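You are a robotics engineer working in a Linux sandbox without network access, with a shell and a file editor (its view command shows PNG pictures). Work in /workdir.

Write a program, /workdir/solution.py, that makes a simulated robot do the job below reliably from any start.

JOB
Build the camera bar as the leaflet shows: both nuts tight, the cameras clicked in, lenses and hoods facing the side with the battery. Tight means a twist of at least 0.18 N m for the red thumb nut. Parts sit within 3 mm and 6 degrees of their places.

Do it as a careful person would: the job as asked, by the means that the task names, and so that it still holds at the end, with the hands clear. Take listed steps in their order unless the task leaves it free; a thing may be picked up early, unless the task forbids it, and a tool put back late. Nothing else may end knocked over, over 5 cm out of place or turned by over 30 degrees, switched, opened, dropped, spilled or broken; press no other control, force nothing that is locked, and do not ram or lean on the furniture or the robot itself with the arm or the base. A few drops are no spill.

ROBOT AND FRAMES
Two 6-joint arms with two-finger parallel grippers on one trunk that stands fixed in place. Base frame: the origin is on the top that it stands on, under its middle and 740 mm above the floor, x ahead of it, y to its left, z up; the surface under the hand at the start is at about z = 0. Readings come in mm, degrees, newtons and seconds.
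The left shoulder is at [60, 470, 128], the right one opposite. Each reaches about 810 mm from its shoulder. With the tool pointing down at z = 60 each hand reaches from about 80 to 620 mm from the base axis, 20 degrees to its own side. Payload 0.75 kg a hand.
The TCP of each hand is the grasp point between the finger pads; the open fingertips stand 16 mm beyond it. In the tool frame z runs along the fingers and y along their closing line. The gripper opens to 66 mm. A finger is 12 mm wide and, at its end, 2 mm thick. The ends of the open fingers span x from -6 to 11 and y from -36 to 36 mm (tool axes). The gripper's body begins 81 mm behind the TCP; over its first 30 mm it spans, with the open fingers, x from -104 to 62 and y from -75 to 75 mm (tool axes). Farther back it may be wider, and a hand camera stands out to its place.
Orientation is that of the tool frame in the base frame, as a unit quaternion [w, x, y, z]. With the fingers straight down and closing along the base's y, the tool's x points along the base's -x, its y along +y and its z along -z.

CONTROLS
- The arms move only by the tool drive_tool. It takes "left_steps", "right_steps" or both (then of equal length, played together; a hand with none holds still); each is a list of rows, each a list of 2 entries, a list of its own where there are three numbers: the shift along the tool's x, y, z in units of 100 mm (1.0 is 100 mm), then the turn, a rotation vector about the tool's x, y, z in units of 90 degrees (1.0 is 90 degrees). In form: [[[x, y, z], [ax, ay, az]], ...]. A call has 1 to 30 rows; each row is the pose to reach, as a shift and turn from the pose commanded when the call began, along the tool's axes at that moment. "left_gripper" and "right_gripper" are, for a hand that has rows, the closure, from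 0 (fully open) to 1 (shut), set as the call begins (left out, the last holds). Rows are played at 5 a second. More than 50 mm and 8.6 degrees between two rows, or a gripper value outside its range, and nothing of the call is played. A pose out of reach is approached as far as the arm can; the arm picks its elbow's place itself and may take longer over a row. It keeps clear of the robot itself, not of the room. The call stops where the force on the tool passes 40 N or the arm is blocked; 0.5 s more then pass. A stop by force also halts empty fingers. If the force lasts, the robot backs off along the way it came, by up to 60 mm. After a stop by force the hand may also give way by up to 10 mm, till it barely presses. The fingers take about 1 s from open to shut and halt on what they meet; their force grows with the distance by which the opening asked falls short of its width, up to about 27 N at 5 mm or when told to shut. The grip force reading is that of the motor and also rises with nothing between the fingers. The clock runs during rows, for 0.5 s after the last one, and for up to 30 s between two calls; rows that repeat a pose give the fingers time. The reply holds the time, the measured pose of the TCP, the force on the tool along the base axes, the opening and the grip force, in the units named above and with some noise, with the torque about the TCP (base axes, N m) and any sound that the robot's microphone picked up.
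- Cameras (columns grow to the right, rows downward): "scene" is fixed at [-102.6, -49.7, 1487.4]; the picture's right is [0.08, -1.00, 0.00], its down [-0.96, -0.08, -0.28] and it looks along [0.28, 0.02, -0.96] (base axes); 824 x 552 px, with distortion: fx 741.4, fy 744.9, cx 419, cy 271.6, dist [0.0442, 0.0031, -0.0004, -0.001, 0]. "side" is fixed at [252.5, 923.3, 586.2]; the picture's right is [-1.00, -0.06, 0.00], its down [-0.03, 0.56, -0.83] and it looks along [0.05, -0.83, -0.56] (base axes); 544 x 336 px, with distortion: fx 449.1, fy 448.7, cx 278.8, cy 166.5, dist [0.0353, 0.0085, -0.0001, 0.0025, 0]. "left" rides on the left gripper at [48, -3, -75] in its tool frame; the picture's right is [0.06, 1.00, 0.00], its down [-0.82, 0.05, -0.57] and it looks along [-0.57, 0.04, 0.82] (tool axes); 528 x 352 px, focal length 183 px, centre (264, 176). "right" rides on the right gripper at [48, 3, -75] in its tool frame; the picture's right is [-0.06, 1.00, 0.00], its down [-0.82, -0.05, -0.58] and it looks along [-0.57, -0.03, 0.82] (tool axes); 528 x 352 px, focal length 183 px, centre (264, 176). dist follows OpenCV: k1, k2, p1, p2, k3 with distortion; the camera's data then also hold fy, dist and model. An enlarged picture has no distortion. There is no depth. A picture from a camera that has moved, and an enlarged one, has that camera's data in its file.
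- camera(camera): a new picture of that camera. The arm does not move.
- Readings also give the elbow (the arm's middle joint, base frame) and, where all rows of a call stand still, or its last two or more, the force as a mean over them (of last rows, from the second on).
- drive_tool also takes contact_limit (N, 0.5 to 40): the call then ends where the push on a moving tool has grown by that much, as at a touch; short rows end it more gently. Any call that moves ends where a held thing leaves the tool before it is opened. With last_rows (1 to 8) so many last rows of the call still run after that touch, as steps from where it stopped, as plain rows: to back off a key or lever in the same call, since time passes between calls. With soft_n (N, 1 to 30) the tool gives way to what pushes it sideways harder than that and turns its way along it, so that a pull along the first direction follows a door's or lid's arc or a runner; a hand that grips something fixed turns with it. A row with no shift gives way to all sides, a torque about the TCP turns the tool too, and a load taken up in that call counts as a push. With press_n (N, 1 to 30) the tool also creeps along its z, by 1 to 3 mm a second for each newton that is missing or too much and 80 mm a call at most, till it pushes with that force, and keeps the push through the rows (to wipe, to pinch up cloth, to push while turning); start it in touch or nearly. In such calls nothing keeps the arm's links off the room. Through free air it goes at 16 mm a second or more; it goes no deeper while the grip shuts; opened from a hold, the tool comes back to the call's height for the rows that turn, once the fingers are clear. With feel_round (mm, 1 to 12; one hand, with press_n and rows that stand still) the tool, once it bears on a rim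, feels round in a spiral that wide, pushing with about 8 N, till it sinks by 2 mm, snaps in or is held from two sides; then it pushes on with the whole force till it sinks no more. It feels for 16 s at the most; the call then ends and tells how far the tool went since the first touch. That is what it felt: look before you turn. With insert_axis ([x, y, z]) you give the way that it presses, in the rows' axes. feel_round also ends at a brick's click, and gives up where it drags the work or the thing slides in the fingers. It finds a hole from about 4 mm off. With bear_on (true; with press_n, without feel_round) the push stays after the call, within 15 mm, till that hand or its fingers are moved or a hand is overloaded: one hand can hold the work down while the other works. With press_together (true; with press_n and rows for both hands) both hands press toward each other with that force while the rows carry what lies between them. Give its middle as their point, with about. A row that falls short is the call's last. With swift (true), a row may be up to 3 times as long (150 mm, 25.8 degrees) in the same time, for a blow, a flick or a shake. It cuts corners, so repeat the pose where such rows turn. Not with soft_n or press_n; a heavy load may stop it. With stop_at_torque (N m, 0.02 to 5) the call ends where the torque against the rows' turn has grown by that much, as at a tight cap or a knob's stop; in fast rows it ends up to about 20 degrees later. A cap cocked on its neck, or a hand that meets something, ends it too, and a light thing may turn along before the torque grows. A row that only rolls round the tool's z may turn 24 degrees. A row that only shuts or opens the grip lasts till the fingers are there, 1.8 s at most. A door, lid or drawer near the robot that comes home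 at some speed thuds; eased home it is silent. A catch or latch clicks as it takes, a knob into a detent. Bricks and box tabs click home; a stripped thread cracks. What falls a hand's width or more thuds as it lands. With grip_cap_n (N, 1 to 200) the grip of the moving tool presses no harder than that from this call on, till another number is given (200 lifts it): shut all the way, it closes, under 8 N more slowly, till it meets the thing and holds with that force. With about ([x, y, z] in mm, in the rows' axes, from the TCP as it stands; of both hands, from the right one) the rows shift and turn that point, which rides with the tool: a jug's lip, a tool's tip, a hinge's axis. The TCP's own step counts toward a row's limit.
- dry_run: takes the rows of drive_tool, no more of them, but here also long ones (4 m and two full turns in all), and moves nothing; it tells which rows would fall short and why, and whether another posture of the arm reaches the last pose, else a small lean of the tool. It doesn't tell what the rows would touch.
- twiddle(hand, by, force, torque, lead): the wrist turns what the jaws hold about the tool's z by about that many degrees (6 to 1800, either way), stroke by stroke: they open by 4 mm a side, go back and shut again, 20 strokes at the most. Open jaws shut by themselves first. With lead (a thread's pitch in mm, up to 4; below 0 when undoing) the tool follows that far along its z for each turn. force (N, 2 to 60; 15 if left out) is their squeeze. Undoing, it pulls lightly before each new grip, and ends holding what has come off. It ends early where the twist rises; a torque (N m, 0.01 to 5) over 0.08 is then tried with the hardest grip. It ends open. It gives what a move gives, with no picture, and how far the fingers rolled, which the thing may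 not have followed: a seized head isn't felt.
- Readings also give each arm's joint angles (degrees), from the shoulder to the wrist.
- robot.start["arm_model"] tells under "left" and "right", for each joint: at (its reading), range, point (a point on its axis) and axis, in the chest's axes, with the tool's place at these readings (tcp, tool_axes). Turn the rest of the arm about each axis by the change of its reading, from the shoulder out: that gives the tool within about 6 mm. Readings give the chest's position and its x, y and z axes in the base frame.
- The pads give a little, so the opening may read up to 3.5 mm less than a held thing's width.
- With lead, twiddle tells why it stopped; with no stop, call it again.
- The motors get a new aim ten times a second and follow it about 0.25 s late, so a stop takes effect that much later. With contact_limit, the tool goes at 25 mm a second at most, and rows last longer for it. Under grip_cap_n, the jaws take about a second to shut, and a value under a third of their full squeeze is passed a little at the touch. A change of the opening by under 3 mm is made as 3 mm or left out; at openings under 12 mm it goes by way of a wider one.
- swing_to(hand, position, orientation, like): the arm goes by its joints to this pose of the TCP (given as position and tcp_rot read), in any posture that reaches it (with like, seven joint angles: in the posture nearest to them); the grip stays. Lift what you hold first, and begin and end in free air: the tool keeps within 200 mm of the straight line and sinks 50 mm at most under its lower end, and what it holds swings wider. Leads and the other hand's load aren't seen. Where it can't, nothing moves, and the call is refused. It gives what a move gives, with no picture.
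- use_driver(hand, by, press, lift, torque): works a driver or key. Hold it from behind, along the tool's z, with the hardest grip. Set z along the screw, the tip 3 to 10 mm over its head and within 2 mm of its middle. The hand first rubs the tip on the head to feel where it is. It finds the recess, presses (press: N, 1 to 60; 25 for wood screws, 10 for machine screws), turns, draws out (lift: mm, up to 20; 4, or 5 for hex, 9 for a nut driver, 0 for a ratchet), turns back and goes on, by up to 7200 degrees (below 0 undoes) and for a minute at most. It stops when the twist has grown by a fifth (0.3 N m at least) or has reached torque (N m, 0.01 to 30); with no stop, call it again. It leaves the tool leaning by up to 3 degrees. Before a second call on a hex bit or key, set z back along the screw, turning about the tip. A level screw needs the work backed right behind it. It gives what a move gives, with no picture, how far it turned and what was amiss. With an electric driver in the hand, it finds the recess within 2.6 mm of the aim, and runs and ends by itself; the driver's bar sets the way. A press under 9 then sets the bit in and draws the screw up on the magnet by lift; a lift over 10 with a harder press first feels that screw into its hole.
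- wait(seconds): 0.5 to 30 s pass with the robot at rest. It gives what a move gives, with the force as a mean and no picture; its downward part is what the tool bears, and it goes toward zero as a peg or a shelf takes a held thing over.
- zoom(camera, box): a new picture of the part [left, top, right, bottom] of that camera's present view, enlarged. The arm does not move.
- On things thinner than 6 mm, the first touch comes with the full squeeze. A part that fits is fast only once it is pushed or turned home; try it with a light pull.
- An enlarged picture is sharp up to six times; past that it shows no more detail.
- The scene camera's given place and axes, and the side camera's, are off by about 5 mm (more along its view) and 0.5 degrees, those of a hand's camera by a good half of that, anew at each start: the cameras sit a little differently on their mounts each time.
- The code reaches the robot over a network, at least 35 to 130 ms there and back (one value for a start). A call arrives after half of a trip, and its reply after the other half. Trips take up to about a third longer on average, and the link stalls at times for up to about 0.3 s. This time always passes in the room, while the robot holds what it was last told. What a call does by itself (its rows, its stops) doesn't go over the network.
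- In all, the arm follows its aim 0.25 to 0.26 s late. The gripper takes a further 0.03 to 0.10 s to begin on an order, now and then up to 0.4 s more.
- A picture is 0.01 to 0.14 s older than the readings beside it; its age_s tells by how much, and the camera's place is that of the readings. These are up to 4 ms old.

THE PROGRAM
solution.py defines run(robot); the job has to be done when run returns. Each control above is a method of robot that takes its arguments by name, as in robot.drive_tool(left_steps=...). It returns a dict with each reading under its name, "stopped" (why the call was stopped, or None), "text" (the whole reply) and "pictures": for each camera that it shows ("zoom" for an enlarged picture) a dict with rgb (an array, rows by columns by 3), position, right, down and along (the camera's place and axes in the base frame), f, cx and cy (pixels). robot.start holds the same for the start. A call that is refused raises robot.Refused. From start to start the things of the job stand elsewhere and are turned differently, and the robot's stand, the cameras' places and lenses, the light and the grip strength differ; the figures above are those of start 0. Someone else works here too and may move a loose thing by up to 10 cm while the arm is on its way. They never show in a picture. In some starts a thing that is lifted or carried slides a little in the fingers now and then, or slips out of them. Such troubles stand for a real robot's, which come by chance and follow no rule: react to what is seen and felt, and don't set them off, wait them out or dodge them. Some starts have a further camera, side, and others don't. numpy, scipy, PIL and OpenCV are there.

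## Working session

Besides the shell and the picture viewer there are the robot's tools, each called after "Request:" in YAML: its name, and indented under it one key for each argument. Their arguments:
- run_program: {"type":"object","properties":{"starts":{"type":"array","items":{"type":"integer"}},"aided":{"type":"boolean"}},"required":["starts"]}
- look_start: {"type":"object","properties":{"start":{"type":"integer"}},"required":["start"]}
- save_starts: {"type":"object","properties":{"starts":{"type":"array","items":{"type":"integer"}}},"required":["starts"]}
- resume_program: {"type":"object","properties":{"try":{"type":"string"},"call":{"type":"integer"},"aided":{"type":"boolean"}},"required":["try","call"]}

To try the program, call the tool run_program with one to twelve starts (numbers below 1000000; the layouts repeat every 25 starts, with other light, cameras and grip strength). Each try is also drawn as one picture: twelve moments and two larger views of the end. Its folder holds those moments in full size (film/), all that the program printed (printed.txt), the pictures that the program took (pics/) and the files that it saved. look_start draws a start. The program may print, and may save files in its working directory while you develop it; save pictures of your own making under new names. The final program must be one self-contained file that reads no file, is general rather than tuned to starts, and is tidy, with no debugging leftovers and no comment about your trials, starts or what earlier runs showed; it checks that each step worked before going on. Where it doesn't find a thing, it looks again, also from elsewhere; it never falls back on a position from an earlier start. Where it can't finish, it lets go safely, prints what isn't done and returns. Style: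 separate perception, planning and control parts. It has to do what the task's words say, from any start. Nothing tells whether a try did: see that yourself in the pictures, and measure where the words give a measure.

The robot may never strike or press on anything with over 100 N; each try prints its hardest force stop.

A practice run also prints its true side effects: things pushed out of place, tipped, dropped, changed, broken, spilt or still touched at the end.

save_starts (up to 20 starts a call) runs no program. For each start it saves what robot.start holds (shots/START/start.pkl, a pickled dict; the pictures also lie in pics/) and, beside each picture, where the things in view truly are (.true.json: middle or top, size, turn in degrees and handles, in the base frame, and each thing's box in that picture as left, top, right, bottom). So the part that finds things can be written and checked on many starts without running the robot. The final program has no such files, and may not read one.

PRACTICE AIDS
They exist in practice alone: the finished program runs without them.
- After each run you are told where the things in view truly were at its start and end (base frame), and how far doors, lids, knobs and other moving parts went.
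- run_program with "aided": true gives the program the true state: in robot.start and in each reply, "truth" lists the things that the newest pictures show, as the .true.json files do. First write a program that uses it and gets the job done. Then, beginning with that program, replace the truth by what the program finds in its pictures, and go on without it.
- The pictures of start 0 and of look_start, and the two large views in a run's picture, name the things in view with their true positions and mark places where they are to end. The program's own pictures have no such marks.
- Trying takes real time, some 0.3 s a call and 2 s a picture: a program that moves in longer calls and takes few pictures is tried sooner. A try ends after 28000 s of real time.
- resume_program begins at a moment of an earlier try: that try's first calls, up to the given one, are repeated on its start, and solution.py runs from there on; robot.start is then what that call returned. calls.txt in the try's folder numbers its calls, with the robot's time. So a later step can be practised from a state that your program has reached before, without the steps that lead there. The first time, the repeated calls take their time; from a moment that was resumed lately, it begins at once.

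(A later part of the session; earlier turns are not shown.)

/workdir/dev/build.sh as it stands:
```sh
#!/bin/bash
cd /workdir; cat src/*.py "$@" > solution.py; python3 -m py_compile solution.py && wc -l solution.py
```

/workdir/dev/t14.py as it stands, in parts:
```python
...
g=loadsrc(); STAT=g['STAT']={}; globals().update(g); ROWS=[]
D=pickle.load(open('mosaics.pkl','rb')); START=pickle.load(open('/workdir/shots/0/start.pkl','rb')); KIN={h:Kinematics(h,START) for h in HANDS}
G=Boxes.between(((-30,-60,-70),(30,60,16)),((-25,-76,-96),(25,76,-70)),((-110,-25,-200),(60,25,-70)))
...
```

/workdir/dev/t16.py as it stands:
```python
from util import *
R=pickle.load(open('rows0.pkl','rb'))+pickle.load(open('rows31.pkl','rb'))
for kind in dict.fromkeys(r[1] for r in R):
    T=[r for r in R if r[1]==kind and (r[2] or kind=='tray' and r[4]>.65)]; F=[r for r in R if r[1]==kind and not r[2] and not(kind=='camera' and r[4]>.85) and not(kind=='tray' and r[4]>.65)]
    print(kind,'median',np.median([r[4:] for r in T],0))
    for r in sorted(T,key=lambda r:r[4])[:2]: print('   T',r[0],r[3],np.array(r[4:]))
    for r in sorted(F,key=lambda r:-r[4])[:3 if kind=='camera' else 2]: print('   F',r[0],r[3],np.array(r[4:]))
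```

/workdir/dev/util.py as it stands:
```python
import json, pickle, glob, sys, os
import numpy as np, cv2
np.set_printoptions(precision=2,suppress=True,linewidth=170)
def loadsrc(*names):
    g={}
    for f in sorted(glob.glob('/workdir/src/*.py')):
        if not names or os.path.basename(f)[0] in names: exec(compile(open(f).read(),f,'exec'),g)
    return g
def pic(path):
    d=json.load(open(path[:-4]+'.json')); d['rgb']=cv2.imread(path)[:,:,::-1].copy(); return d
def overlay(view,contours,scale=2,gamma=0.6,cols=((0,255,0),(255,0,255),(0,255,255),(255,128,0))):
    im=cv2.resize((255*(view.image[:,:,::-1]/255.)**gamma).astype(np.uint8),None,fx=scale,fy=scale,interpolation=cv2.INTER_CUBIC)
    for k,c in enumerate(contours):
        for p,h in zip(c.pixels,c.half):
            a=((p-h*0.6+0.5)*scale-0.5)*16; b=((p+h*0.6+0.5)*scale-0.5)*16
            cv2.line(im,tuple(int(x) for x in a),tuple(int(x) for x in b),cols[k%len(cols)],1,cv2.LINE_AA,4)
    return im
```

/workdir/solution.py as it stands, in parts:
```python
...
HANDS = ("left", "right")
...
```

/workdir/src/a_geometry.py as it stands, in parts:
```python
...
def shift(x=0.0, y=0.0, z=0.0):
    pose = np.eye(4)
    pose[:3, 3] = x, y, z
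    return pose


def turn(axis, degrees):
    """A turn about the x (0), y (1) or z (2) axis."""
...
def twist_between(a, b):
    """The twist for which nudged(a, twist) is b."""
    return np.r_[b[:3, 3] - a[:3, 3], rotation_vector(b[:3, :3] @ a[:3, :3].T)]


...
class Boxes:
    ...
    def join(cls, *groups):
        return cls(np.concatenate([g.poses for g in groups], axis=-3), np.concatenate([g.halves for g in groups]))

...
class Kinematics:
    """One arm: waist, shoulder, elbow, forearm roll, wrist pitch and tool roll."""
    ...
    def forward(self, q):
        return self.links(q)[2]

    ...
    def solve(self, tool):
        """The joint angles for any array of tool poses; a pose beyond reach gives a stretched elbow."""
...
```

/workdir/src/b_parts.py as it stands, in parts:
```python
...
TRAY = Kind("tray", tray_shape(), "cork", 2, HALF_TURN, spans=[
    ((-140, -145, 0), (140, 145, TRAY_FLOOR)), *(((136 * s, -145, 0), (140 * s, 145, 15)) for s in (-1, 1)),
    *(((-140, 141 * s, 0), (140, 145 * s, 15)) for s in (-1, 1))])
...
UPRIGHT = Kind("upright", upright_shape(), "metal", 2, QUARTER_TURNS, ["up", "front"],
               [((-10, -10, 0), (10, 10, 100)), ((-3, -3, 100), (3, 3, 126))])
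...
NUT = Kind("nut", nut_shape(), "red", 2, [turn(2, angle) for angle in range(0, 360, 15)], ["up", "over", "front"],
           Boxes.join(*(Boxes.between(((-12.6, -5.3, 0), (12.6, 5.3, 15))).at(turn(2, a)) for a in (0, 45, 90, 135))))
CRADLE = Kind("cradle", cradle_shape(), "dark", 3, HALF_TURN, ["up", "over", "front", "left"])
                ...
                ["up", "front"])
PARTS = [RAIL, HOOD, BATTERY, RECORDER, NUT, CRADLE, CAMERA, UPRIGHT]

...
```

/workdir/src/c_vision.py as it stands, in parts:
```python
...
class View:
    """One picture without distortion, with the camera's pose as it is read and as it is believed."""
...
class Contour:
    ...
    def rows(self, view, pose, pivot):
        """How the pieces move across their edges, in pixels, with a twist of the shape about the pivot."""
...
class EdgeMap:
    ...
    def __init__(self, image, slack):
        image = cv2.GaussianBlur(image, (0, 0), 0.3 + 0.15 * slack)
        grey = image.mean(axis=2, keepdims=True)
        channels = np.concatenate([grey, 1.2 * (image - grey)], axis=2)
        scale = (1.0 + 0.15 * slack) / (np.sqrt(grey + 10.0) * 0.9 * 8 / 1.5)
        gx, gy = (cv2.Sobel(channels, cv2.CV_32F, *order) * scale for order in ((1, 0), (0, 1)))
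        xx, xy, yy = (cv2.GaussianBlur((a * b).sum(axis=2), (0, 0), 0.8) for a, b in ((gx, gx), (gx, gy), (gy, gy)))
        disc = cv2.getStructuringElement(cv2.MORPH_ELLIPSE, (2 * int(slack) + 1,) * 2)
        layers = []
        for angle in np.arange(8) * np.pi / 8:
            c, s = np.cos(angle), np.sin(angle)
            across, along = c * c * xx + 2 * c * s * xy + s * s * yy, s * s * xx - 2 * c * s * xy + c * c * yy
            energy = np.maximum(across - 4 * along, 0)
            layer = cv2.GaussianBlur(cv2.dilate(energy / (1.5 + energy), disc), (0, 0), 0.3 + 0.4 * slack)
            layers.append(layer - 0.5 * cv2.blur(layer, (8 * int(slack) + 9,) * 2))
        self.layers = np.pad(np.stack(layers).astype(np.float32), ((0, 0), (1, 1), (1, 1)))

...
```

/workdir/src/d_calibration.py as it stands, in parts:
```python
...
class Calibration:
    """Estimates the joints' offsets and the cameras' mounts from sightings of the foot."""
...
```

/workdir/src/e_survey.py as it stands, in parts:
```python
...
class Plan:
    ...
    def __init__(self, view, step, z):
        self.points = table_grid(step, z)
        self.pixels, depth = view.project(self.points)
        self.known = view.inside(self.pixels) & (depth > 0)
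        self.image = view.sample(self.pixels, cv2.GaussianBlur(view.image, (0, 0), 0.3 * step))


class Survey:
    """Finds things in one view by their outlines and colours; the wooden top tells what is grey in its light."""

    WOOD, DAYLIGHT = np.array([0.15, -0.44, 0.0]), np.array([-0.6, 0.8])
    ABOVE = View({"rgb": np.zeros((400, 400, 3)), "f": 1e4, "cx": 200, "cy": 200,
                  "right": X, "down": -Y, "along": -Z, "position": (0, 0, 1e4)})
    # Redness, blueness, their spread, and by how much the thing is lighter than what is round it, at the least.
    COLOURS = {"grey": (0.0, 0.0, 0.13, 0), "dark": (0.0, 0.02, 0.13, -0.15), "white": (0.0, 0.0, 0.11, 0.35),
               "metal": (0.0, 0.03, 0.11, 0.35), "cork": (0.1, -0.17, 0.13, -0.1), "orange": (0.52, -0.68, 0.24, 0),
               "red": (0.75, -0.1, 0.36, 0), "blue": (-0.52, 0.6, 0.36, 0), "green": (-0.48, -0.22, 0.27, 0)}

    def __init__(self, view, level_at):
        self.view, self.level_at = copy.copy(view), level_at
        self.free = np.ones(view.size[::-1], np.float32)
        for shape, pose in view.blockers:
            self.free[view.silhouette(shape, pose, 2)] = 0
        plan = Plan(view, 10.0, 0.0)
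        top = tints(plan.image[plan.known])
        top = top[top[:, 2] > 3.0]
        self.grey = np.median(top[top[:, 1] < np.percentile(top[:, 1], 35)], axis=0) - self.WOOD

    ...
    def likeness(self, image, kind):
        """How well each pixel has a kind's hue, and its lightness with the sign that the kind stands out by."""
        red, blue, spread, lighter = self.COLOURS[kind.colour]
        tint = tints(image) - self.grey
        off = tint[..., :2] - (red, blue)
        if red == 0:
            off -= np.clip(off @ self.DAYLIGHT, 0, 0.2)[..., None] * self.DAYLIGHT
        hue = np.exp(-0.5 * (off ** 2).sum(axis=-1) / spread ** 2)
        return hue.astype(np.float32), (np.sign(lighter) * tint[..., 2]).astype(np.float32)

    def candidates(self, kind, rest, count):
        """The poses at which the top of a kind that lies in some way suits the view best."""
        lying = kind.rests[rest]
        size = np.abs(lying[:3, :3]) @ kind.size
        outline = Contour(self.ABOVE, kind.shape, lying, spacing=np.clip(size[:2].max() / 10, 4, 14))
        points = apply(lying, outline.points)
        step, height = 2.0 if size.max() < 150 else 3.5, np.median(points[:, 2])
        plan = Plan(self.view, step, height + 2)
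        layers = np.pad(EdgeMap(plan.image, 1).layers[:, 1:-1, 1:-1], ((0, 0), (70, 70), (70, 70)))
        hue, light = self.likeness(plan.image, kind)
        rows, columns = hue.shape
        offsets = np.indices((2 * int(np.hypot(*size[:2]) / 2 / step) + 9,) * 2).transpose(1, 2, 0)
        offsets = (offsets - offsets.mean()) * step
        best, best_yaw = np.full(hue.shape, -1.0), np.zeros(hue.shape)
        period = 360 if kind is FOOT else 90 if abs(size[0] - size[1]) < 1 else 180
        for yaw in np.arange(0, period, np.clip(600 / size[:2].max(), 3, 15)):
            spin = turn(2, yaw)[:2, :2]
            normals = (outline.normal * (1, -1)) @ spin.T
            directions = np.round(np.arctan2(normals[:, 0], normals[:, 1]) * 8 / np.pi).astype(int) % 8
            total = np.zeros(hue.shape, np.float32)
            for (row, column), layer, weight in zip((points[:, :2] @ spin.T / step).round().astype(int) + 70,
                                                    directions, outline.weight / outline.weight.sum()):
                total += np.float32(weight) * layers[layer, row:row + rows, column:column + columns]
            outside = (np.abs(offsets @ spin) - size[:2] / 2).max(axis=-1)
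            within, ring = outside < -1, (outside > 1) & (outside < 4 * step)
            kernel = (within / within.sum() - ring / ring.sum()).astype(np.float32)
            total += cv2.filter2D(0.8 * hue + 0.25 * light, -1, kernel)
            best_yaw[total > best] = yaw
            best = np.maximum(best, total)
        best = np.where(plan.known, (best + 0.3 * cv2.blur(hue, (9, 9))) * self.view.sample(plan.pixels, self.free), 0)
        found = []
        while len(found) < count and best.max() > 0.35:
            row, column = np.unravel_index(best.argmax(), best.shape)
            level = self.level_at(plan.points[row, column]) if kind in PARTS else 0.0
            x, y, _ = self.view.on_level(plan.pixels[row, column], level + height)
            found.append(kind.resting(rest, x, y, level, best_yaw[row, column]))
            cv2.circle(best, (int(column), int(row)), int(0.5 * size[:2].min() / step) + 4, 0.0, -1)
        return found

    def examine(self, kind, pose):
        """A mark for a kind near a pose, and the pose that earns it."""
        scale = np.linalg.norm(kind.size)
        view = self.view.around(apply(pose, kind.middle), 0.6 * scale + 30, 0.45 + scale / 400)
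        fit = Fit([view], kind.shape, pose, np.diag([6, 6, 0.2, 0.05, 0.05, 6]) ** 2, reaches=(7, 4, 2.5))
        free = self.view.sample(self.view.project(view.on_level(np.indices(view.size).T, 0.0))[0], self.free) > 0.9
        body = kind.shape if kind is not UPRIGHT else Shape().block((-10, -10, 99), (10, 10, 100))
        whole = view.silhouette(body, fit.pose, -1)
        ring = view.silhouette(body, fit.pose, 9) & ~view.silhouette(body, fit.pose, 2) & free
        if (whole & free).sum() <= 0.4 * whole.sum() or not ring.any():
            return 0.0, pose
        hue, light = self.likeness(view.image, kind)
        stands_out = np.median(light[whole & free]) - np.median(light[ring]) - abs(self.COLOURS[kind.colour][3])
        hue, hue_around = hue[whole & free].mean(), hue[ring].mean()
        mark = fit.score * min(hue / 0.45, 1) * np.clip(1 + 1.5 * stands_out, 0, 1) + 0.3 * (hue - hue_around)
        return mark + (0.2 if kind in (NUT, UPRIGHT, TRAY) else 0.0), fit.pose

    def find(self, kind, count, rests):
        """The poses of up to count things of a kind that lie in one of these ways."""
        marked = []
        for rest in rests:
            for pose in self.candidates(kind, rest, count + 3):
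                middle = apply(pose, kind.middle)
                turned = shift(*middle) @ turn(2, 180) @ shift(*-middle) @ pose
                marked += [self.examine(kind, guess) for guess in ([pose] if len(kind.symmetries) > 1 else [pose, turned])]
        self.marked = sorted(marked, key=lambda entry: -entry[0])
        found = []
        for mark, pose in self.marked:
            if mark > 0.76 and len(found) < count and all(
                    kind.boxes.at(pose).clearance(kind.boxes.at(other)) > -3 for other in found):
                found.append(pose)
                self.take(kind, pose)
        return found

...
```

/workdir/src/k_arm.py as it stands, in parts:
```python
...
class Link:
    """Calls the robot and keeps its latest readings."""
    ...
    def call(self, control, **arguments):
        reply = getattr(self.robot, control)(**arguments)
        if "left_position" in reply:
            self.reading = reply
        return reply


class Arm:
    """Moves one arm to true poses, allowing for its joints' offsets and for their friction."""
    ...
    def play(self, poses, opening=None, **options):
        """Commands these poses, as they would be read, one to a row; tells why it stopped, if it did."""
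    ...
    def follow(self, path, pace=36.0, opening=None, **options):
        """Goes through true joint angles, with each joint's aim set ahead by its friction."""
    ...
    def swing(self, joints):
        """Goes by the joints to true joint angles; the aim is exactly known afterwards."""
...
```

```bash
cd /workdir && python3 - <<'E'
s=open('src/e_survey.py').read()
a=s.index("    # Redness, blueness, their spread"); b=s.index("    def __init__(self, view, level_at)")
s=s[:a]+'''    # Redness, blueness, their spread, and by how much the thing is at least lighter than what is round it.
    COLOURS = {"grey": (0.0, 0.0, 0.13, -9), "dark": (0.0, 0.02, 0.13, -9), "white": (0.0, 0.0, 0.11, 0.35),
               "metal": (0.0, 0.03, 0.11, 0.45), "cork": (0.1, -0.17, 0.13, -9), "orange": (0.52, -0.68, 0.24, -9),
               "red": (0.75, -0.1, 0.36, -9), "blue": (-0.52, 0.6, 0.36, -9), "green": (-0.48, -0.22, 0.27, -9)}

'''+s[b:]
s=s.replace('''has a kind's hue, and its lightness with the sign that the kind stands out by."""
        red, blue, spread, lighter =''','''has a kind's hue, and its lightness."""
        red, blue, spread, _ =''').replace("(np.sign(lighter) * tint[..., 2])","tint[..., 2]")
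s=s.replace("cv2.filter2D(0.8 * hue + 0.25 * light, -1, kernel)","cv2.filter2D(colour, -1, kernel)")
s=s.replace("        rows, columns = hue.shape\n","        colour = 0.8 * hue + np.float32({\"white\": 0.25, \"metal\": 0.25, \"dark\": -0.1}.get(kind.colour, 0)) * light\n        rows, columns = hue.shape\n")
s=s.replace("- abs(self.COLOURS[kind.colour][3])","- self.COLOURS[kind.colour][3]")
s=s.replace("self.candidates(kind, rest, count + 3)","self.candidates(kind, rest, count + 5)")
s=s.replace("if kind in (NUT, UPRIGHT, TRAY) else","if kind in (NUT, TRAY) else 0.12 if kind is UPRIGHT else")
open('src/e_survey.py','w').write(s)
E
cd dev; export OMP_NUM_THREADS=1; python3 t14.py 0 26 27 28 29 30 > a.txt & python3 t14.py 31 32 33 34 35 36 > b.txt; wait; cat a.txt b.txt; python3 t16.py | grep -A4 -E "^(cradle|upright)"; python3 -c "
import cv2
a=cv2.imread('../pics/s0.png'); cv2.imwrite('../pics/v.png',a[200:1000,350:1900])"
```

```text
no cand 0 cradle [261.0, -346.0, 14.0] True [False]
0 ['crad: 1.08* 1.05* 0.44 0.41 MISSING']
no cand 26 hood [225.0, -384.0, 18.0] True [ True]
no cand 26 camera [329.0, -392.0, 18.0] True [ True]
26 ['hood: 1.07* 1.07* 0.28 0.21 MISSING', 'came: 1.07* 0.53 0.40 0.28 MISSING']
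no cand 27 cradle [268.0, -583.0, 10.0] True [ True]
27 ['crad: 0.99* 0.97* 0.67 0.53 MISSING', 'came: 1.09 1.02* 0.72 0.36 MISSING']
28 []
no cand 29 cradle [201.0, -566.0, 10.0] True [ True]
29 ['crad: 1.05* 1.03* 0.42 0.39 MISSING']
30 []
31 []
32 []
33 []
no cand 34 hood [220.0, -524.0, 14.0] True [ True]
34 ['hood: 1.11* 1.08* 0.43 0.42* MISSING', 'upri: 0.90* 0.74* 0.30 MISSING']
35 []
36 []
cradle median [ 0.99  0.8   0.9   0.13 -0.5 ]
   T 28 [128.  41.  12.] [ 0.87  0.83  0.96  0.81 -0.89]
   T 26 [  52. -172.   12.] [ 0.88  0.81  0.79  0.55 -0.8 ]
   F 27 [ 425. -555.   12.] [0.67 0.52 0.58 0.07 0.45]
   F 30 [ 185. -445.   12.] [0.59 0.44 0.79 0.26 0.46]
--
upright median [0.96 0.67 0.97 0.36 0.68]
   T 34 [341. 405.  67.] [0.74 0.63 0.96 0.21 0.21]
   T 28 [395. 360.  67.] [0.8  0.6  0.98 0.71 0.74]
   F 27 [ 433. -553.   63.] [0.68 0.39 0.77 0.19 0.87]
   F 0 [ 691. -227.   63.] [0.57 0.27 0.94 0.32 0.44]
```

View /workdir/pics/v.png

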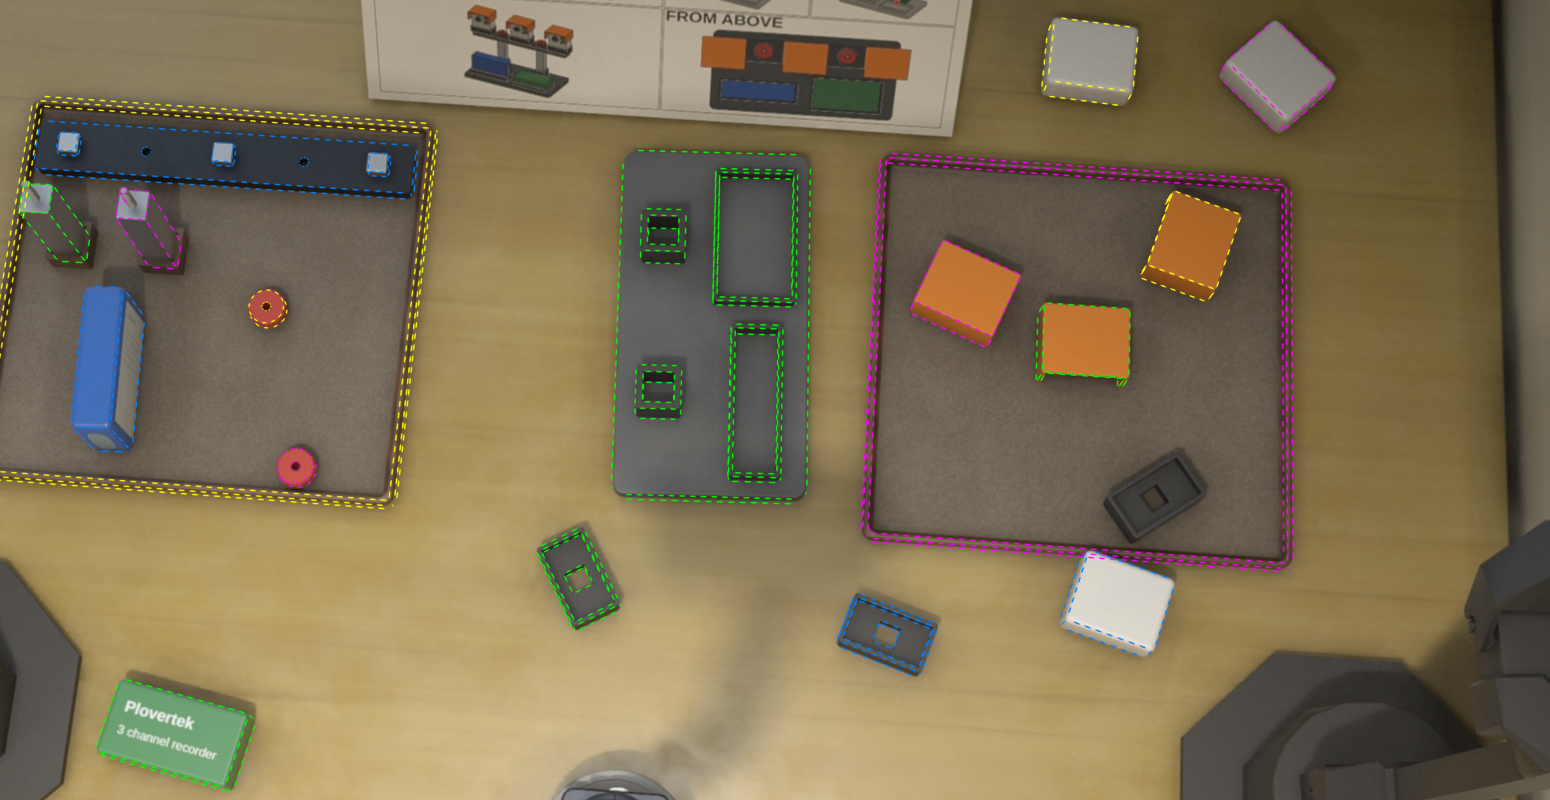

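```bash
cd /workdir/dev && cat > t17.py <<'E'
from data import *
src={f:open(f).read() for f in sorted(glob.glob('/workdir/src/[a-e]*.py'))}
exec('\n'.join(src.values()).replace("            total += cv2.filter2D(colour, -1, kernel)","            DBG.append((total.copy(),cv2.filter2D(colour, -1, kernel))); total += cv2.filter2D(colour, -1, kernel)")); DBG=[]
D=pickle.load(open('mosaics.pkl','rb')); v=View(D[0][0]); S=Survey(v,lambda p:0.)
c=S.candidates(CRADLE,'up',14); print([P[:2,3].round() for P in c])
e=np.max([d[0] for d in DBG],0); k=np.max([d[1] for d in DBG],0)
for x,y in((261,-346),(178,39),(155,-170),(187,-322)):
    r,cc=(x+30)//2,(y+660)//2; print(e[r-7:r+8,cc-7:cc+8].max(),k[r-7:r+8,cc-7:cc+8].max())
cv2.imwrite('../pics/v.png',np.clip(np.hstack([e[::-1,::-1]*500,k[::-1,::-1]*300]),0,255).astype(np.uint8))
E
python3 t17.py
```

```text
[array([180.,  28.]), array([ 158., -178.]), array([ 186., -344.]), array([ 583., -286.]), array([ 194., -316.]), array([ 581., -316.]), array([ 591., -445.]), array([ 593., -421.]), array([ 569., -425.]), array([461., 196.]), array([269.,  -4.]), array([ 601., -302.]), array([260., -90.]), array([471.,  -6.])]
0.34352627 0.3214229
0.6207998 0.7320544
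0.5943627 0.73309594
0.38347661 0.45632195
```

View /workdir/pics/v.png

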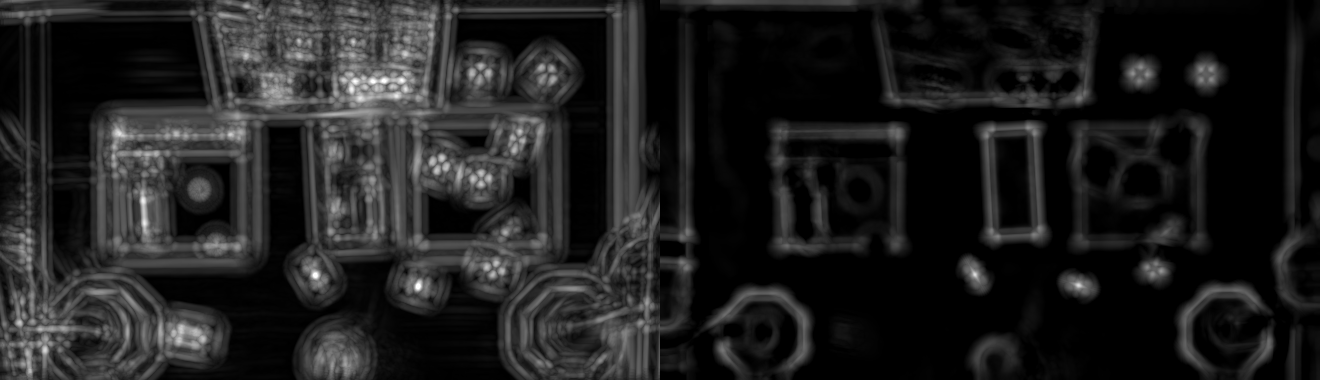

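```bash
cd /workdir && sed -i 's/NUT, CRADLE, CAMERA, UPRIGHT\]/NUT, CAMERA, CRADLE, UPRIGHT]/' src/b_parts.py && sed -i 's/energy \/ (1.5 + energy)/energy \/ (0.6 + energy)/' src/c_vision.py && sed -i 's/int(0.5 \* size\[:2\].min() \/ step) + 4/int(0.6 * size[:2].min() \/ step) + 5/; s/"metal": (0.0, 0.03, 0.11, 0.45)/"metal": (0.0, 0.03, 0.11, 0.3)/' src/e_survey.py
cd dev; export OMP_NUM_THREADS=1; python3 t14.py 0 26 27 28 29 30 > a.txt & python3 t14.py 31 32 33 34 35 36 > b.txt; wait; cat a.txt b.txt; python3 t16.py | grep -A4 -E "^(cradle|upright|camera)"
```

```text
0 []
no cand 26 hood [225.0, -384.0, 18.0] True [ True]
no cand 26 camera [329.0, -392.0, 18.0] True [ True]
no cand 26 cradle [396.0, -383.0, 14.0] True [False]
26 ['hood: 1.07* 1.07* 0.17 0.17 MISSING', 'came: 1.07* 0.86 0.53 0.53 MISSING', 'crad: 1.03* 0.88* 0.19 0.19 MISSING']
no cand 27 cradle [268.0, -583.0, 10.0] True [ True]
no cand 27 cradle [425.0, -250.0, 14.0] True [False]
27 ['crad: 0.97* 0.67 0.39 0.26 MISSING']
28 []
no cand 29 cradle [201.0, -566.0, 10.0] True [ True]
29 ['crad: 1.05* 1.03* 0.35 0.32 MISSING']
30 []
31 []
32 []
33 []
no cand 34 hood [220.0, -524.0, 14.0] True [ True]
34 ['hood: 1.11* 1.08* 0.11 0.00 MISSING']
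35 []
36 []
camera median [1.04 0.8  0.97 0.21 0.93]
   T 32 [461.  26.  31.] [0.54 0.42 0.9  0.49 0.38]
   T 29 [ 493. -537.   31.] [0.55 0.39 0.8  0.25 0.68]
   F 27 [ 425. -547.   31.] [0.72 0.51 0.72 0.   0.75]
   F 33 [ 267. -492.   31.] [0.67 0.52 0.74 0.25 0.76]
--
cradle median [ 0.99  0.8   0.9   0.12 -0.5 ]
   T 28 [128.  41.  12.] [ 0.87  0.83  0.96  0.81 -0.89]
   T 26 [  52. -172.   12.] [ 0.88  0.81  0.79  0.55 -0.8 ]
   F 27 [ 425. -555.   12.] [0.67 0.52 0.58 0.07 0.45]
   F 31 [11. 52. 12.] [ 0.55  0.39  0.83  0.29 -0.12]
upright median [0.98 0.67 0.97 0.36 0.68]
   T 28 [395. 360.  67.] [0.8  0.6  0.98 0.71 0.74]
   T 31 [391. 369.  67.] [0.82 0.58 0.98 0.58 0.83]
   F 27 [ 433. -553.   63.] [0.68 0.39 0.77 0.19 0.87]
   F 0 [ 691. -227.   63.] [0.58 0.27 0.94 0.32 0.44]
```

```bash
cd /workdir && cat > dev/e6.py <<'E'
import pickle
def dn(p,yaw=0,tilt=0): return shift(*p)@turn(2,yaw)@turn(1,180-tilt)
def run(robot):
    link=Link(robot); cal=Calibration({h:Kinematics(h,robot.start) for h in HANDS}); arms={h:Arm(h,link,cal) for h in HANDS}
    a=arms['left']; a.swing(a.joints); a.follow([[-8,-5,35,0,30,0]])
    a=arms['right']; a.swing(a.joints); K=a.kinematics; log=[]
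    def go(q,tag,n=2):
        a.play([K.forward(q)]*n); log.append((tag,q.copy(),a.read_joints,a.force,link.reading['time']))
    for P in (dn([300,-30,170],50,5),dn([300,-300,120],0,10)):
        q=K.solve(P); a.play(a.rows([q-2],30)); a.play(a.rows([q],5)); go(q,'arrive',1)
        for t in (0.5,1,3):
            link.call('wait',seconds=t); log.append(('wait',q.copy(),a.read_joints,a.force,link.reading['time']))
        s=np.array([.06,.2,.12,.1,.1,.1])
        for k in range(5): q=q+s; go(q,'up')
        for k in range(16): q=q-s; go(q,'down')
        for k in range(16): q=q+s; go(q,'up')
        for m in (8,12,16):
            q=q-m*s; go(q,'jump',3); go(q,'hold',3); q=q+m*s; go(q,'jump',3); go(q,'hold',3)
    pickle.dump(log,open('log.pkl','wb'))
E
dev/build.sh dev/e6.py
```

```text
1127 solution.py
```

Request:
run_program:
  starts: [5]

```text
start 5: the program ran to its end; ended at 133 s after 114 calls; force stops 0; side effects: none; picture: runs/009_start5/film.png
truly, at the start (base frame, mm): camera bar foot middle [321.0, -50.0, 20.0], turned -93.0 degrees; upright middle [352.0, 346.0, 67.0], turned -88.0 degrees; upright middle [354.0, 281.0, 67.0], turned -88.0 degrees; camera rail middle [428.0, 249.0, 15.0], turned -88.0 degrees; camera cradle middle [186.0, -323.0, 10.0], turned -54.0 degrees; sun hood middle [183.0, -107.0, 14.0], turned 115.0 degrees; camera cradle middle [71.0, -199.0, 10.0], turned 81.0 degrees; sun hood middle [385.0, -347.0, 18.0], turned 3.0 degrees; camera cradle middle [396.0, -550.0, 10.0], turned -53.0 degrees; sun hood middle [304.0, -261.0, 18.0], turned 150.0 degrees; bar battery middle [253.0, 312.0, 36.0], turned 2.0 degrees; green recorder middle [290.0, 150.0, 18.0], turned -145.0 degrees; red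 thumb nut middle [321.0, 239.0, 12.0], turned 109.0 degrees; red thumb nut middle [440.0, -132.0, 8.0], turned 23.0 degrees; bar camera middle [455.0, -253.0, 35.0], turned -90.0 degrees; bar camera middle [456.0, -410.0, 18.0], turned 40.0 degrees
truly, at the end (base frame, mm): camera bar foot middle [321.0, -50.0, 20.0], turned -93.0 degrees; upright middle [352.0, 346.0, 67.0], turned -88.0 degrees; upright middle [354.0, 281.0, 67.0], turned -88.0 degrees; camera rail middle [428.0, 249.0, 15.0], turned -88.0 degrees; camera cradle middle [186.0, -323.0, 10.0], turned -54.0 degrees; sun hood middle [183.0, -107.0, 14.0], turned 115.0 degrees; camera cradle middle [71.0, -199.0, 10.0], turned 81.0 degrees; sun hood middle [385.0, -347.0, 18.0], turned 3.0 degrees; camera cradle middle [396.0, -550.0, 10.0], turned -53.0 degrees; sun hood middle [304.0, -261.0, 18.0], turned 150.0 degrees; bar battery middle [253.0, 312.0, 36.0], turned 2.0 degrees; green recorder middle [290.0, 150.0, 18.0], turned -145.0 degrees; red thumb nut middle [321.0, 239.0, 12.0], turned 109.0 degrees; red thumb nut middle [440.0, -132.0, 8.0], turned 23.0 degrees; bar camera middle [455.0, -253.0, 35.0], turned -90.0 degrees; bar camera middle [456.0, -410.0, 18.0], turned 40.0 degrees
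```

```bash
cd /workdir/dev && cat > t18.py <<'E'
from util import *
L=pickle.load(open('../runs/009_start5/log.pkl','rb'))
n=len(L)//2; prev=None
for i,(tag,q,m,f,t) in enumerate(L[:n]):
    print('%-6s'%tag,'lag',' '.join('%5.2f'%x for x in q-m),'| moved',' '.join('%5.2f'%x for x in (m-prev if prev is not None else 0*m)),'| f',f); prev=m
print([ (L[i][0],(L[i][1]-L[i][2]).round(2).tolist()) for i in (n,n+3,n+8,n+24,n+40,2*n-4,2*n-3,2*n-2,2*n-1)])
E
python3 t18.py
```

```text
arrive lag  0.14 -0.20 -0.00  0.16  0.15 -0.02 | moved  0.00  0.00  0.00 -0.00  0.00  0.00 | f [ 0.5 -0.3  1.1]
wait   lag  0.17 -0.17 -0.16  0.16  0.28 -0.00 | moved -0.02 -0.03  0.16  0.00 -0.13 -0.02 | f [-0.1  0.4  2.4]
wait   lag  0.14 -0.26 -0.11  0.18  0.15 -0.03 | moved  0.02  0.09 -0.06 -0.03  0.13  0.03 | f [-0.8 -1.   0.5]
wait   lag  0.12 -0.26 -0.25  0.12  0.20 -0.04 | moved  0.02  0.00  0.14  0.07 -0.05  0.02 | f [ 0.  -1.9  0.3]
up     lag  0.09 -0.30 -0.10  0.27  0.20 -0.04 | moved  0.09  0.24 -0.03 -0.05  0.11  0.10 | f [-0.5 -0.6  1.7]
up     lag  0.11 -0.22 -0.17  0.03  0.14 -0.01 | moved  0.04  0.11  0.19  0.34  0.16  0.07 | f [0.3 1.4 2.8]
up     lag  0.15 -0.04 -0.62  0.04  0.33  0.07 | moved  0.02  0.02  0.57  0.09 -0.09  0.02 | f [1.7 1.3 2.8]
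up     lag  0.10 -0.21 -0.58  0.21  0.39 -0.05 | moved  0.11  0.36  0.08 -0.08  0.04  0.22 | f [-3.3 -5.7 -1.5]
up     lag  0.13 -0.42 -0.46 -0.08  0.19  0.05 | moved  0.03  0.41 -0.01  0.39  0.30 -0.00 | f [-4.6 -8.  -2.3]
down   lag  0.07 -0.62 -0.56 -0.18  0.07 -0.05 | moved  0.00 -0.00 -0.02  0.00  0.02 -0.00 | f [-4.3 -6.4 -2.9]
down   lag  0.02 -0.99 -0.29 -0.03 -0.30 -0.16 | moved -0.01  0.17 -0.39 -0.25  0.27  0.01 | f [-3.7 -5.7 -2. ]
down   lag -0.04 -1.07 -0.44  0.06 -0.05 -0.27 | moved -0.01 -0.12  0.03 -0.19 -0.35  0.01 | f [0.5 0.8 0.9]
down   lag -0.09 -1.30 -0.44 -0.04 -0.24 -0.36 | moved -0.00  0.03 -0.12  0.00  0.09 -0.01 | f [-4.  -5.4 -3.5]
down   lag -0.11 -1.51 -0.40  0.03 -0.05  0.08 | moved -0.04  0.02 -0.16 -0.17 -0.29 -0.54 | f [0.7 2.9 0.6]
down   lag -0.06 -1.70 -0.50 -0.07 -0.18 -0.07 | moved -0.11 -0.01 -0.01  0.00  0.03  0.04 | f [-2.4 -3.6 -3.5]
down   lag -0.13 -1.91 -0.55 -0.01 -0.32 -0.19 | moved  0.01  0.01 -0.08 -0.16  0.04  0.02 | f [ 0.3  0.3 -1.5]
down   lag -0.12 -2.07 -0.69 -0.00 -0.09 -0.22 | moved -0.08 -0.04  0.03 -0.11 -0.33 -0.06 | f [ 0.5  2.1 -1.6]
down   lag -0.14 -2.17 -0.91 -0.12 -0.04 -0.39 | moved -0.04 -0.10  0.09  0.02 -0.15  0.07 | f [ 0.3 -0.6 -2.9]
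down   lag -0.11 -2.45 -0.73 -0.23 -0.36 -0.40 | moved -0.08  0.08 -0.30  0.01  0.22 -0.09 | f [-0.3 -0.6 -2.9]
down   lag -0.12 -2.50 -0.59 -0.20 -0.10 -0.45 | moved -0.05 -0.15 -0.26 -0.13 -0.35 -0.04 | f [ 3.2  5.7 -0.6]
down   lag -0.14 -2.68 -0.62  0.08 -0.16 -0.12 | moved -0.04 -0.02 -0.09 -0.37 -0.04 -0.43 | f [ 1.2  2.9 -3.1]
down   lag -0.15 -2.53 -0.49 -0.02  0.13 -0.03 | moved -0.04 -0.35 -0.25 -0.00 -0.39 -0.20 | f [4.1 7.8 0.2]
down   lag -0.16 -2.71 -0.56 -0.13 -0.04 -0.07 | moved -0.06 -0.02 -0.05  0.01  0.06 -0.06 | f [-0.1  1.5 -3.1]
down   lag -0.05 -2.78 -0.55 -0.27 -0.23  0.01 | moved -0.17 -0.12 -0.13  0.04  0.09 -0.18 | f [-0.4 -0.1 -4. ]
down   lag -0.04 -2.59 -0.50  0.07 -0.08 -0.04 | moved -0.07 -0.39 -0.17 -0.44 -0.24 -0.04 | f [4.3 8.4 0.5]
up     lag  0.06 -2.21 -0.44 -0.07  0.35  0.11 | moved -0.05 -0.18  0.06  0.24 -0.33 -0.06 | f [3.6 7.8 1.1]
up     lag  0.10 -2.06 -0.23 -0.04  0.31  0.20 | moved  0.02  0.05 -0.09  0.07  0.13  0.01 | f [3.2 7.1 1.2]
up     lag  0.21 -1.84 -0.16 -0.05  0.11  0.36 | moved -0.04 -0.01  0.05  0.11  0.31 -0.06 | f [2.  3.4 1.2]
up     lag  0.12 -1.61 -0.09  0.07  0.22  0.30 | moved  0.15 -0.03  0.05 -0.02 -0.02  0.15 | f [2.7 4.6 1.1]
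up     lag  0.04 -1.34 -0.26  0.18  0.12 -0.14 | moved  0.13 -0.06  0.28 -0.02  0.21  0.54 | f [ 0.5  1.2 -0.6]
up     lag  0.02 -1.18 -0.08  0.35 -0.13 -0.22 | moved  0.08  0.04 -0.06 -0.06  0.34  0.18 | f [-1.1 -2.3 -1.6]
up     lag  0.08 -0.95 -0.05 -0.06  0.12 -0.10 | moved  0.00 -0.03  0.09  0.51 -0.14 -0.02 | f [1.3 1.1 1.6]
up     lag  0.10 -0.79  0.10  0.07  0.07 -0.20 | moved  0.04  0.05 -0.03 -0.03  0.15  0.20 | f [0.9 1.6 2.1]
up     lag  0.11 -0.64 -0.24  0.16  0.26 -0.15 | moved  0.04  0.04  0.46  0.02 -0.09  0.05 | f [ 0.4 -2.9  0.1]
up     lag  0.16 -0.45 -0.15  0.20  0.31 -0.16 | moved  0.01  0.01  0.04  0.06  0.05  0.11 | f [1.7 2.4 2.1]
up     lag  0.24 -0.30 -0.08 -0.08  0.21  0.08 | moved -0.02  0.05  0.05  0.37  0.20 -0.15 | f [ 1.  -0.1  1.7]
up     lag  0.10 -0.15 -0.15  0.09  0.22 -0.18 | moved  0.20  0.05  0.19 -0.07  0.09  0.36 | f [1.2 0.8 2.4]
up     lag -0.05 -0.14 -0.42  0.22  0.18 -0.18 | moved  0.20  0.20  0.39 -0.03  0.15  0.10 | f [-1.9 -3.7 -0.2]
up     lag  0.05 -0.37 -0.36 -0.05 -0.11  0.13 | moved -0.04  0.42  0.06  0.38  0.38 -0.21 | f [-4.6 -7.4 -2.5]
up     lag  0.09 -0.18 -0.25  0.05  0.00  0.22 | moved  0.02  0.01  0.00 -0.00 -0.01  0.02 | f [-0.7 -1.3  1.2]
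up     lag  0.10 -0.15 -0.18  0.18  0.17  0.10 | moved  0.06  0.18  0.05 -0.03 -0.06  0.21 | f [ 0.5 -1.6  0.9]
jump   lag -0.18 -1.76 -0.85 -0.19 -0.10  0.04 | moved -0.21  0.01 -0.28 -0.44 -0.54 -0.74 | f [ 0.6  1.9 -1.2]
hold   lag -0.15 -1.67 -0.95 -0.22  0.07  0.17 | moved -0.03 -0.09  0.09  0.03 -0.17 -0.13 | f [ 0.2  1.2 -1.6]
jump   lag  0.06 -0.16 -0.14  0.08  0.20  0.08 | moved  0.27  0.08  0.15  0.50  0.67  0.89 | f [-0.1  0.   1.6]
hold   lag  0.12 -0.15 -0.23 -0.08  0.26  0.15 | moved -0.06 -0.01  0.09  0.16 -0.06 -0.07 | f [ 0.1 -0.1  0.6]
jump   lag -0.10 -2.54 -0.71 -0.30 -0.51  0.05 | moved -0.50 -0.01 -0.96 -0.98 -0.43 -1.10 | f [ 1.1  1.2 -2.5]
hold   lag -0.04 -2.53 -0.63 -0.33 -0.43  0.11 | moved -0.06 -0.00 -0.08  0.03 -0.08 -0.06 | f [ 0.9  2.7 -3.4]
jump   lag  0.22 -0.09 -0.50 -0.04  0.16  0.39 | moved  0.46 -0.05  1.31  0.91  0.61  0.91 | f [-2.5 -4.1 -0.5]
hold   lag  0.24 -0.15 -0.41 -0.11  0.04  0.37 | moved -0.02  0.07 -0.09  0.07  0.12  0.03 | f [-1.9 -3.5 -0.8]
jump   lag -0.07 -2.72 -0.36 -0.01 -0.60 -0.05 | moved -0.65 -0.63 -1.97 -1.70 -0.96 -1.18 | f [ 2.2  5.1 -1.2]
hold   lag -0.08 -2.69 -0.31  0.06 -0.59 -0.07 | moved  0.01 -0.03 -0.05 -0.07 -0.01  0.01 | f [ 1.3  3.3 -1.3]
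jump   lag  0.27 -0.24  0.13  0.14  0.11  0.43 | moved  0.61  0.75  1.48  1.52  0.90  1.10 | f [ 1.  -0.2  3. ]
hold   lag  0.26 -0.18 -0.20  0.07  0.29  0.42 | moved  0.01 -0.06  0.33  0.07 -0.17  0.01 | f [0.4 0.2 1.5]
[('arrive', [0.03, -0.08, -0.01, 0.24, 0.34, 0.13]), ('wait', [0.01, -0.21, -0.06, 0.18, 0.12, 0.13]), ('up', [0.05, 0.04, 0.06, -0.13, 0.05, 0.26]), ('down', [-0.21, -1.91, -0.54, -0.31, -0.06, 0.03]), ('up', [0.1, -0.03, 0.01, 0.08, 0.16, -0.15]), ('jump', [-0.37, -2.16, -0.45, -0.06, -0.26, -0.36]), ('hold', [-0.3, -2.13, -0.37, -0.17, -0.26, -0.23]), ('jump', [-0.08, 0.08, 0.02, 0.07, 0.35, -0.22]), ('hold', [-0.1, 0.09, -0.05, 0.08, 0.41, -0.24])]
```

```bash
cd /workdir/dev && cat > t18.py <<'E'
from util import *
globals().update(loadsrc('a')); K=Kinematics('right',pickle.load(open('/workdir/shots/5/start.pkl','rb')))
L=pickle.load(open('../runs/009_start5/log.pkl','rb'))
n=len(L)//2; prev=None
for i,(tag,q,m,f,t) in enumerate(L):
    P=K.forward(m)
    if prev is not None and (tag in('wait','hold') or 1<i-n<22): print('%-6s'%tag,'tcp moved',twist_between(prev,P),'aim moved',twist_between(K.forward(pq),K.forward(q))[:3])
    prev=P; pq=q
print(L[0][1],L[n][1])
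E
python3 t18.py; sed -n 8,14p ../runs/009_start5/calls.txt | cut -c1-250; python3 -c "
import pickle;s=pickle.load(open('/workdir/shots/5/start.pkl','rb'));print(s['right_tcp_rot'],s['right_position'],s['right_joint angles'])"
```

```text
wait   tcp moved [ 0.1 -0.2 -0.6  0.  -0.  -0. ] aim moved [0. 0. 0.]
wait   tcp moved [-0.2  -0.1  -0.5  -0.15  0.06 -0.  ] aim moved [0. 0. 0.]
wait   tcp moved [-0.5  -0.1  -0.8  -0.05  0.1   0.  ] aim moved [0. 0. 0.]
hold   tcp moved [ 0.2   0.1   0.3   0.15 -0.06  0.11] aim moved [0. 0. 0.]
hold   tcp moved [-0.1  -0.1  -0.4   0.06  0.15  0.  ] aim moved [0. 0. 0.]
hold   tcp moved [ 0.6   0.3   0.5   0.15 -0.05  0.  ] aim moved [0. 0. 0.]
hold   tcp moved [-0.1   0.   -0.1  -0.05  0.11 -0.05] aim moved [0. 0. 0.]
hold   tcp moved [ 0.2   0.1   0.6   0.05 -0.1  -0.  ] aim moved [0. 0. 0.]
hold   tcp moved [-0.6  -0.4  -1.2  -0.05  0.1   0.  ] aim moved [0. 0. 0.]
wait   tcp moved [-0.2  -0.1  -0.2  -0.01  0.11  0.11] aim moved [0. 0. 0.]
wait   tcp moved [-0.3  -0.2  -0.2  -0.11 -0.   -0.01] aim moved [0. 0. 0.]
wait   tcp moved [-0.5  -0.2  -0.7  -0.1   0.23 -0.12] aim moved [0. 0. 0.]
up     tcp moved [-0.9   0.6  -0.8   0.25  0.23 -0.21] aim moved [-1.16 -0.21 -1.73]
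up     tcp moved [-1.1  -0.1  -0.5  -0.11  0.24 -0.01] aim moved [-1.17 -0.22 -1.72]
up     tcp moved [-0.9  -0.1  -1.5  -0.23  0.46 -0.02] aim moved [-1.18 -0.22 -1.71]
up     tcp moved [-1.1  -0.4  -1.8  -0.2   0.46 -0.36] aim moved [-1.18 -0.23 -1.7 ]
up     tcp moved [-2.   -0.3  -2.2  -0.24  0.46  0.09] aim moved [-1.19 -0.24 -1.69]
down   tcp moved [ 0.5  -0.8   0.   -0.23 -0.11 -0.02] aim moved [1.19 0.24 1.69]
down   tcp moved [ 0.1 -0.1 -0.   0.  -0.   0. ] aim moved [1.18 0.23 1.7 ]
down   tcp moved [ 0.3  0.2 -0.1 -0.   0.  -0. ] aim moved [1.18 0.22 1.71]
down   tcp moved [ 0.8  -0.4   0.2  -0.11 -0.23 -0.01] aim moved [1.17 0.22 1.72]
down   tcp moved [ 0.3   0.1   0.2  -0.01 -0.11  0.12] aim moved [1.16 0.21 1.73]
down   tcp moved [ 1.8  -0.4   0.4   0.19 -0.11  0.48] aim moved [1.15 0.2  1.74]
down   tcp moved [ 1.5   0.    0.2   0.   -0.46  0.  ] aim moved [1.15 0.19 1.75]
down   tcp moved [0.2  0.1  0.3  0.11 0.   0.01] aim moved [1.14 0.18 1.77]
down   tcp moved [ 1.3   0.2   1.3  -0.1  -0.47 -0.12] aim moved [1.13 0.17 1.78]
down   tcp moved [ 0.9   0.8   1.3   0.34 -0.34  0.03] aim moved [1.12 0.17 1.79]
down   tcp moved [ 1.    0.2   2.7   0.42 -0.57  0.5 ] aim moved [1.12 0.16 1.8 ]
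down   tcp moved [ 1.7   0.8   1.8   0.11 -0.11  0.01] aim moved [1.11 0.15 1.81]
down   tcp moved [ 1.2  -0.4   1.2   0.   -0.47  0.  ] aim moved [1.1  0.14 1.82]
hold   tcp moved [ 1.1  -0.4   0.6  -0.01 -0.23  0.12] aim moved [0. 0. 0.]
hold   tcp moved [-0.3  -0.1  -0.3  -0.11  0.   -0.01] aim moved [0. 0. 0.]
hold   tcp moved [ 0.7  -0.1   0.6  -0.11 -0.23 -0.01] aim moved [0. 0. 0.]
hold   tcp moved [-0.3 -0.1 -0.3 -0.   0.  -0. ] aim moved [0. 0. 0.]
hold   tcp moved [ 0.3   0.2   0.5   0.11 -0.01  0.01] aim moved [0. 0. 0.]
hold   tcp moved [-0.2 -0.1 -0.3  0.  -0.   0. ] aim moved [0. 0. 0.]
[61.8  25.8  64.82 -1.03 84.49 11.85] [ 39.62 -13.04 126.    -7.38  59.51  42.95]
8 17.1 s wait
9 18.6 s wait
10 22.1 s wait
11 23.1 s drive_tool
12 24.0 s drive_tool
13 25.0 s drive_tool
14 25.9 s drive_tool
[-0.004, 0.001, 1.0, -0.001] [395.7, -469.5, 210.4] [0.1, -4.1, 0.0, 98.1, -0.1, 86.4, 0.2]
```

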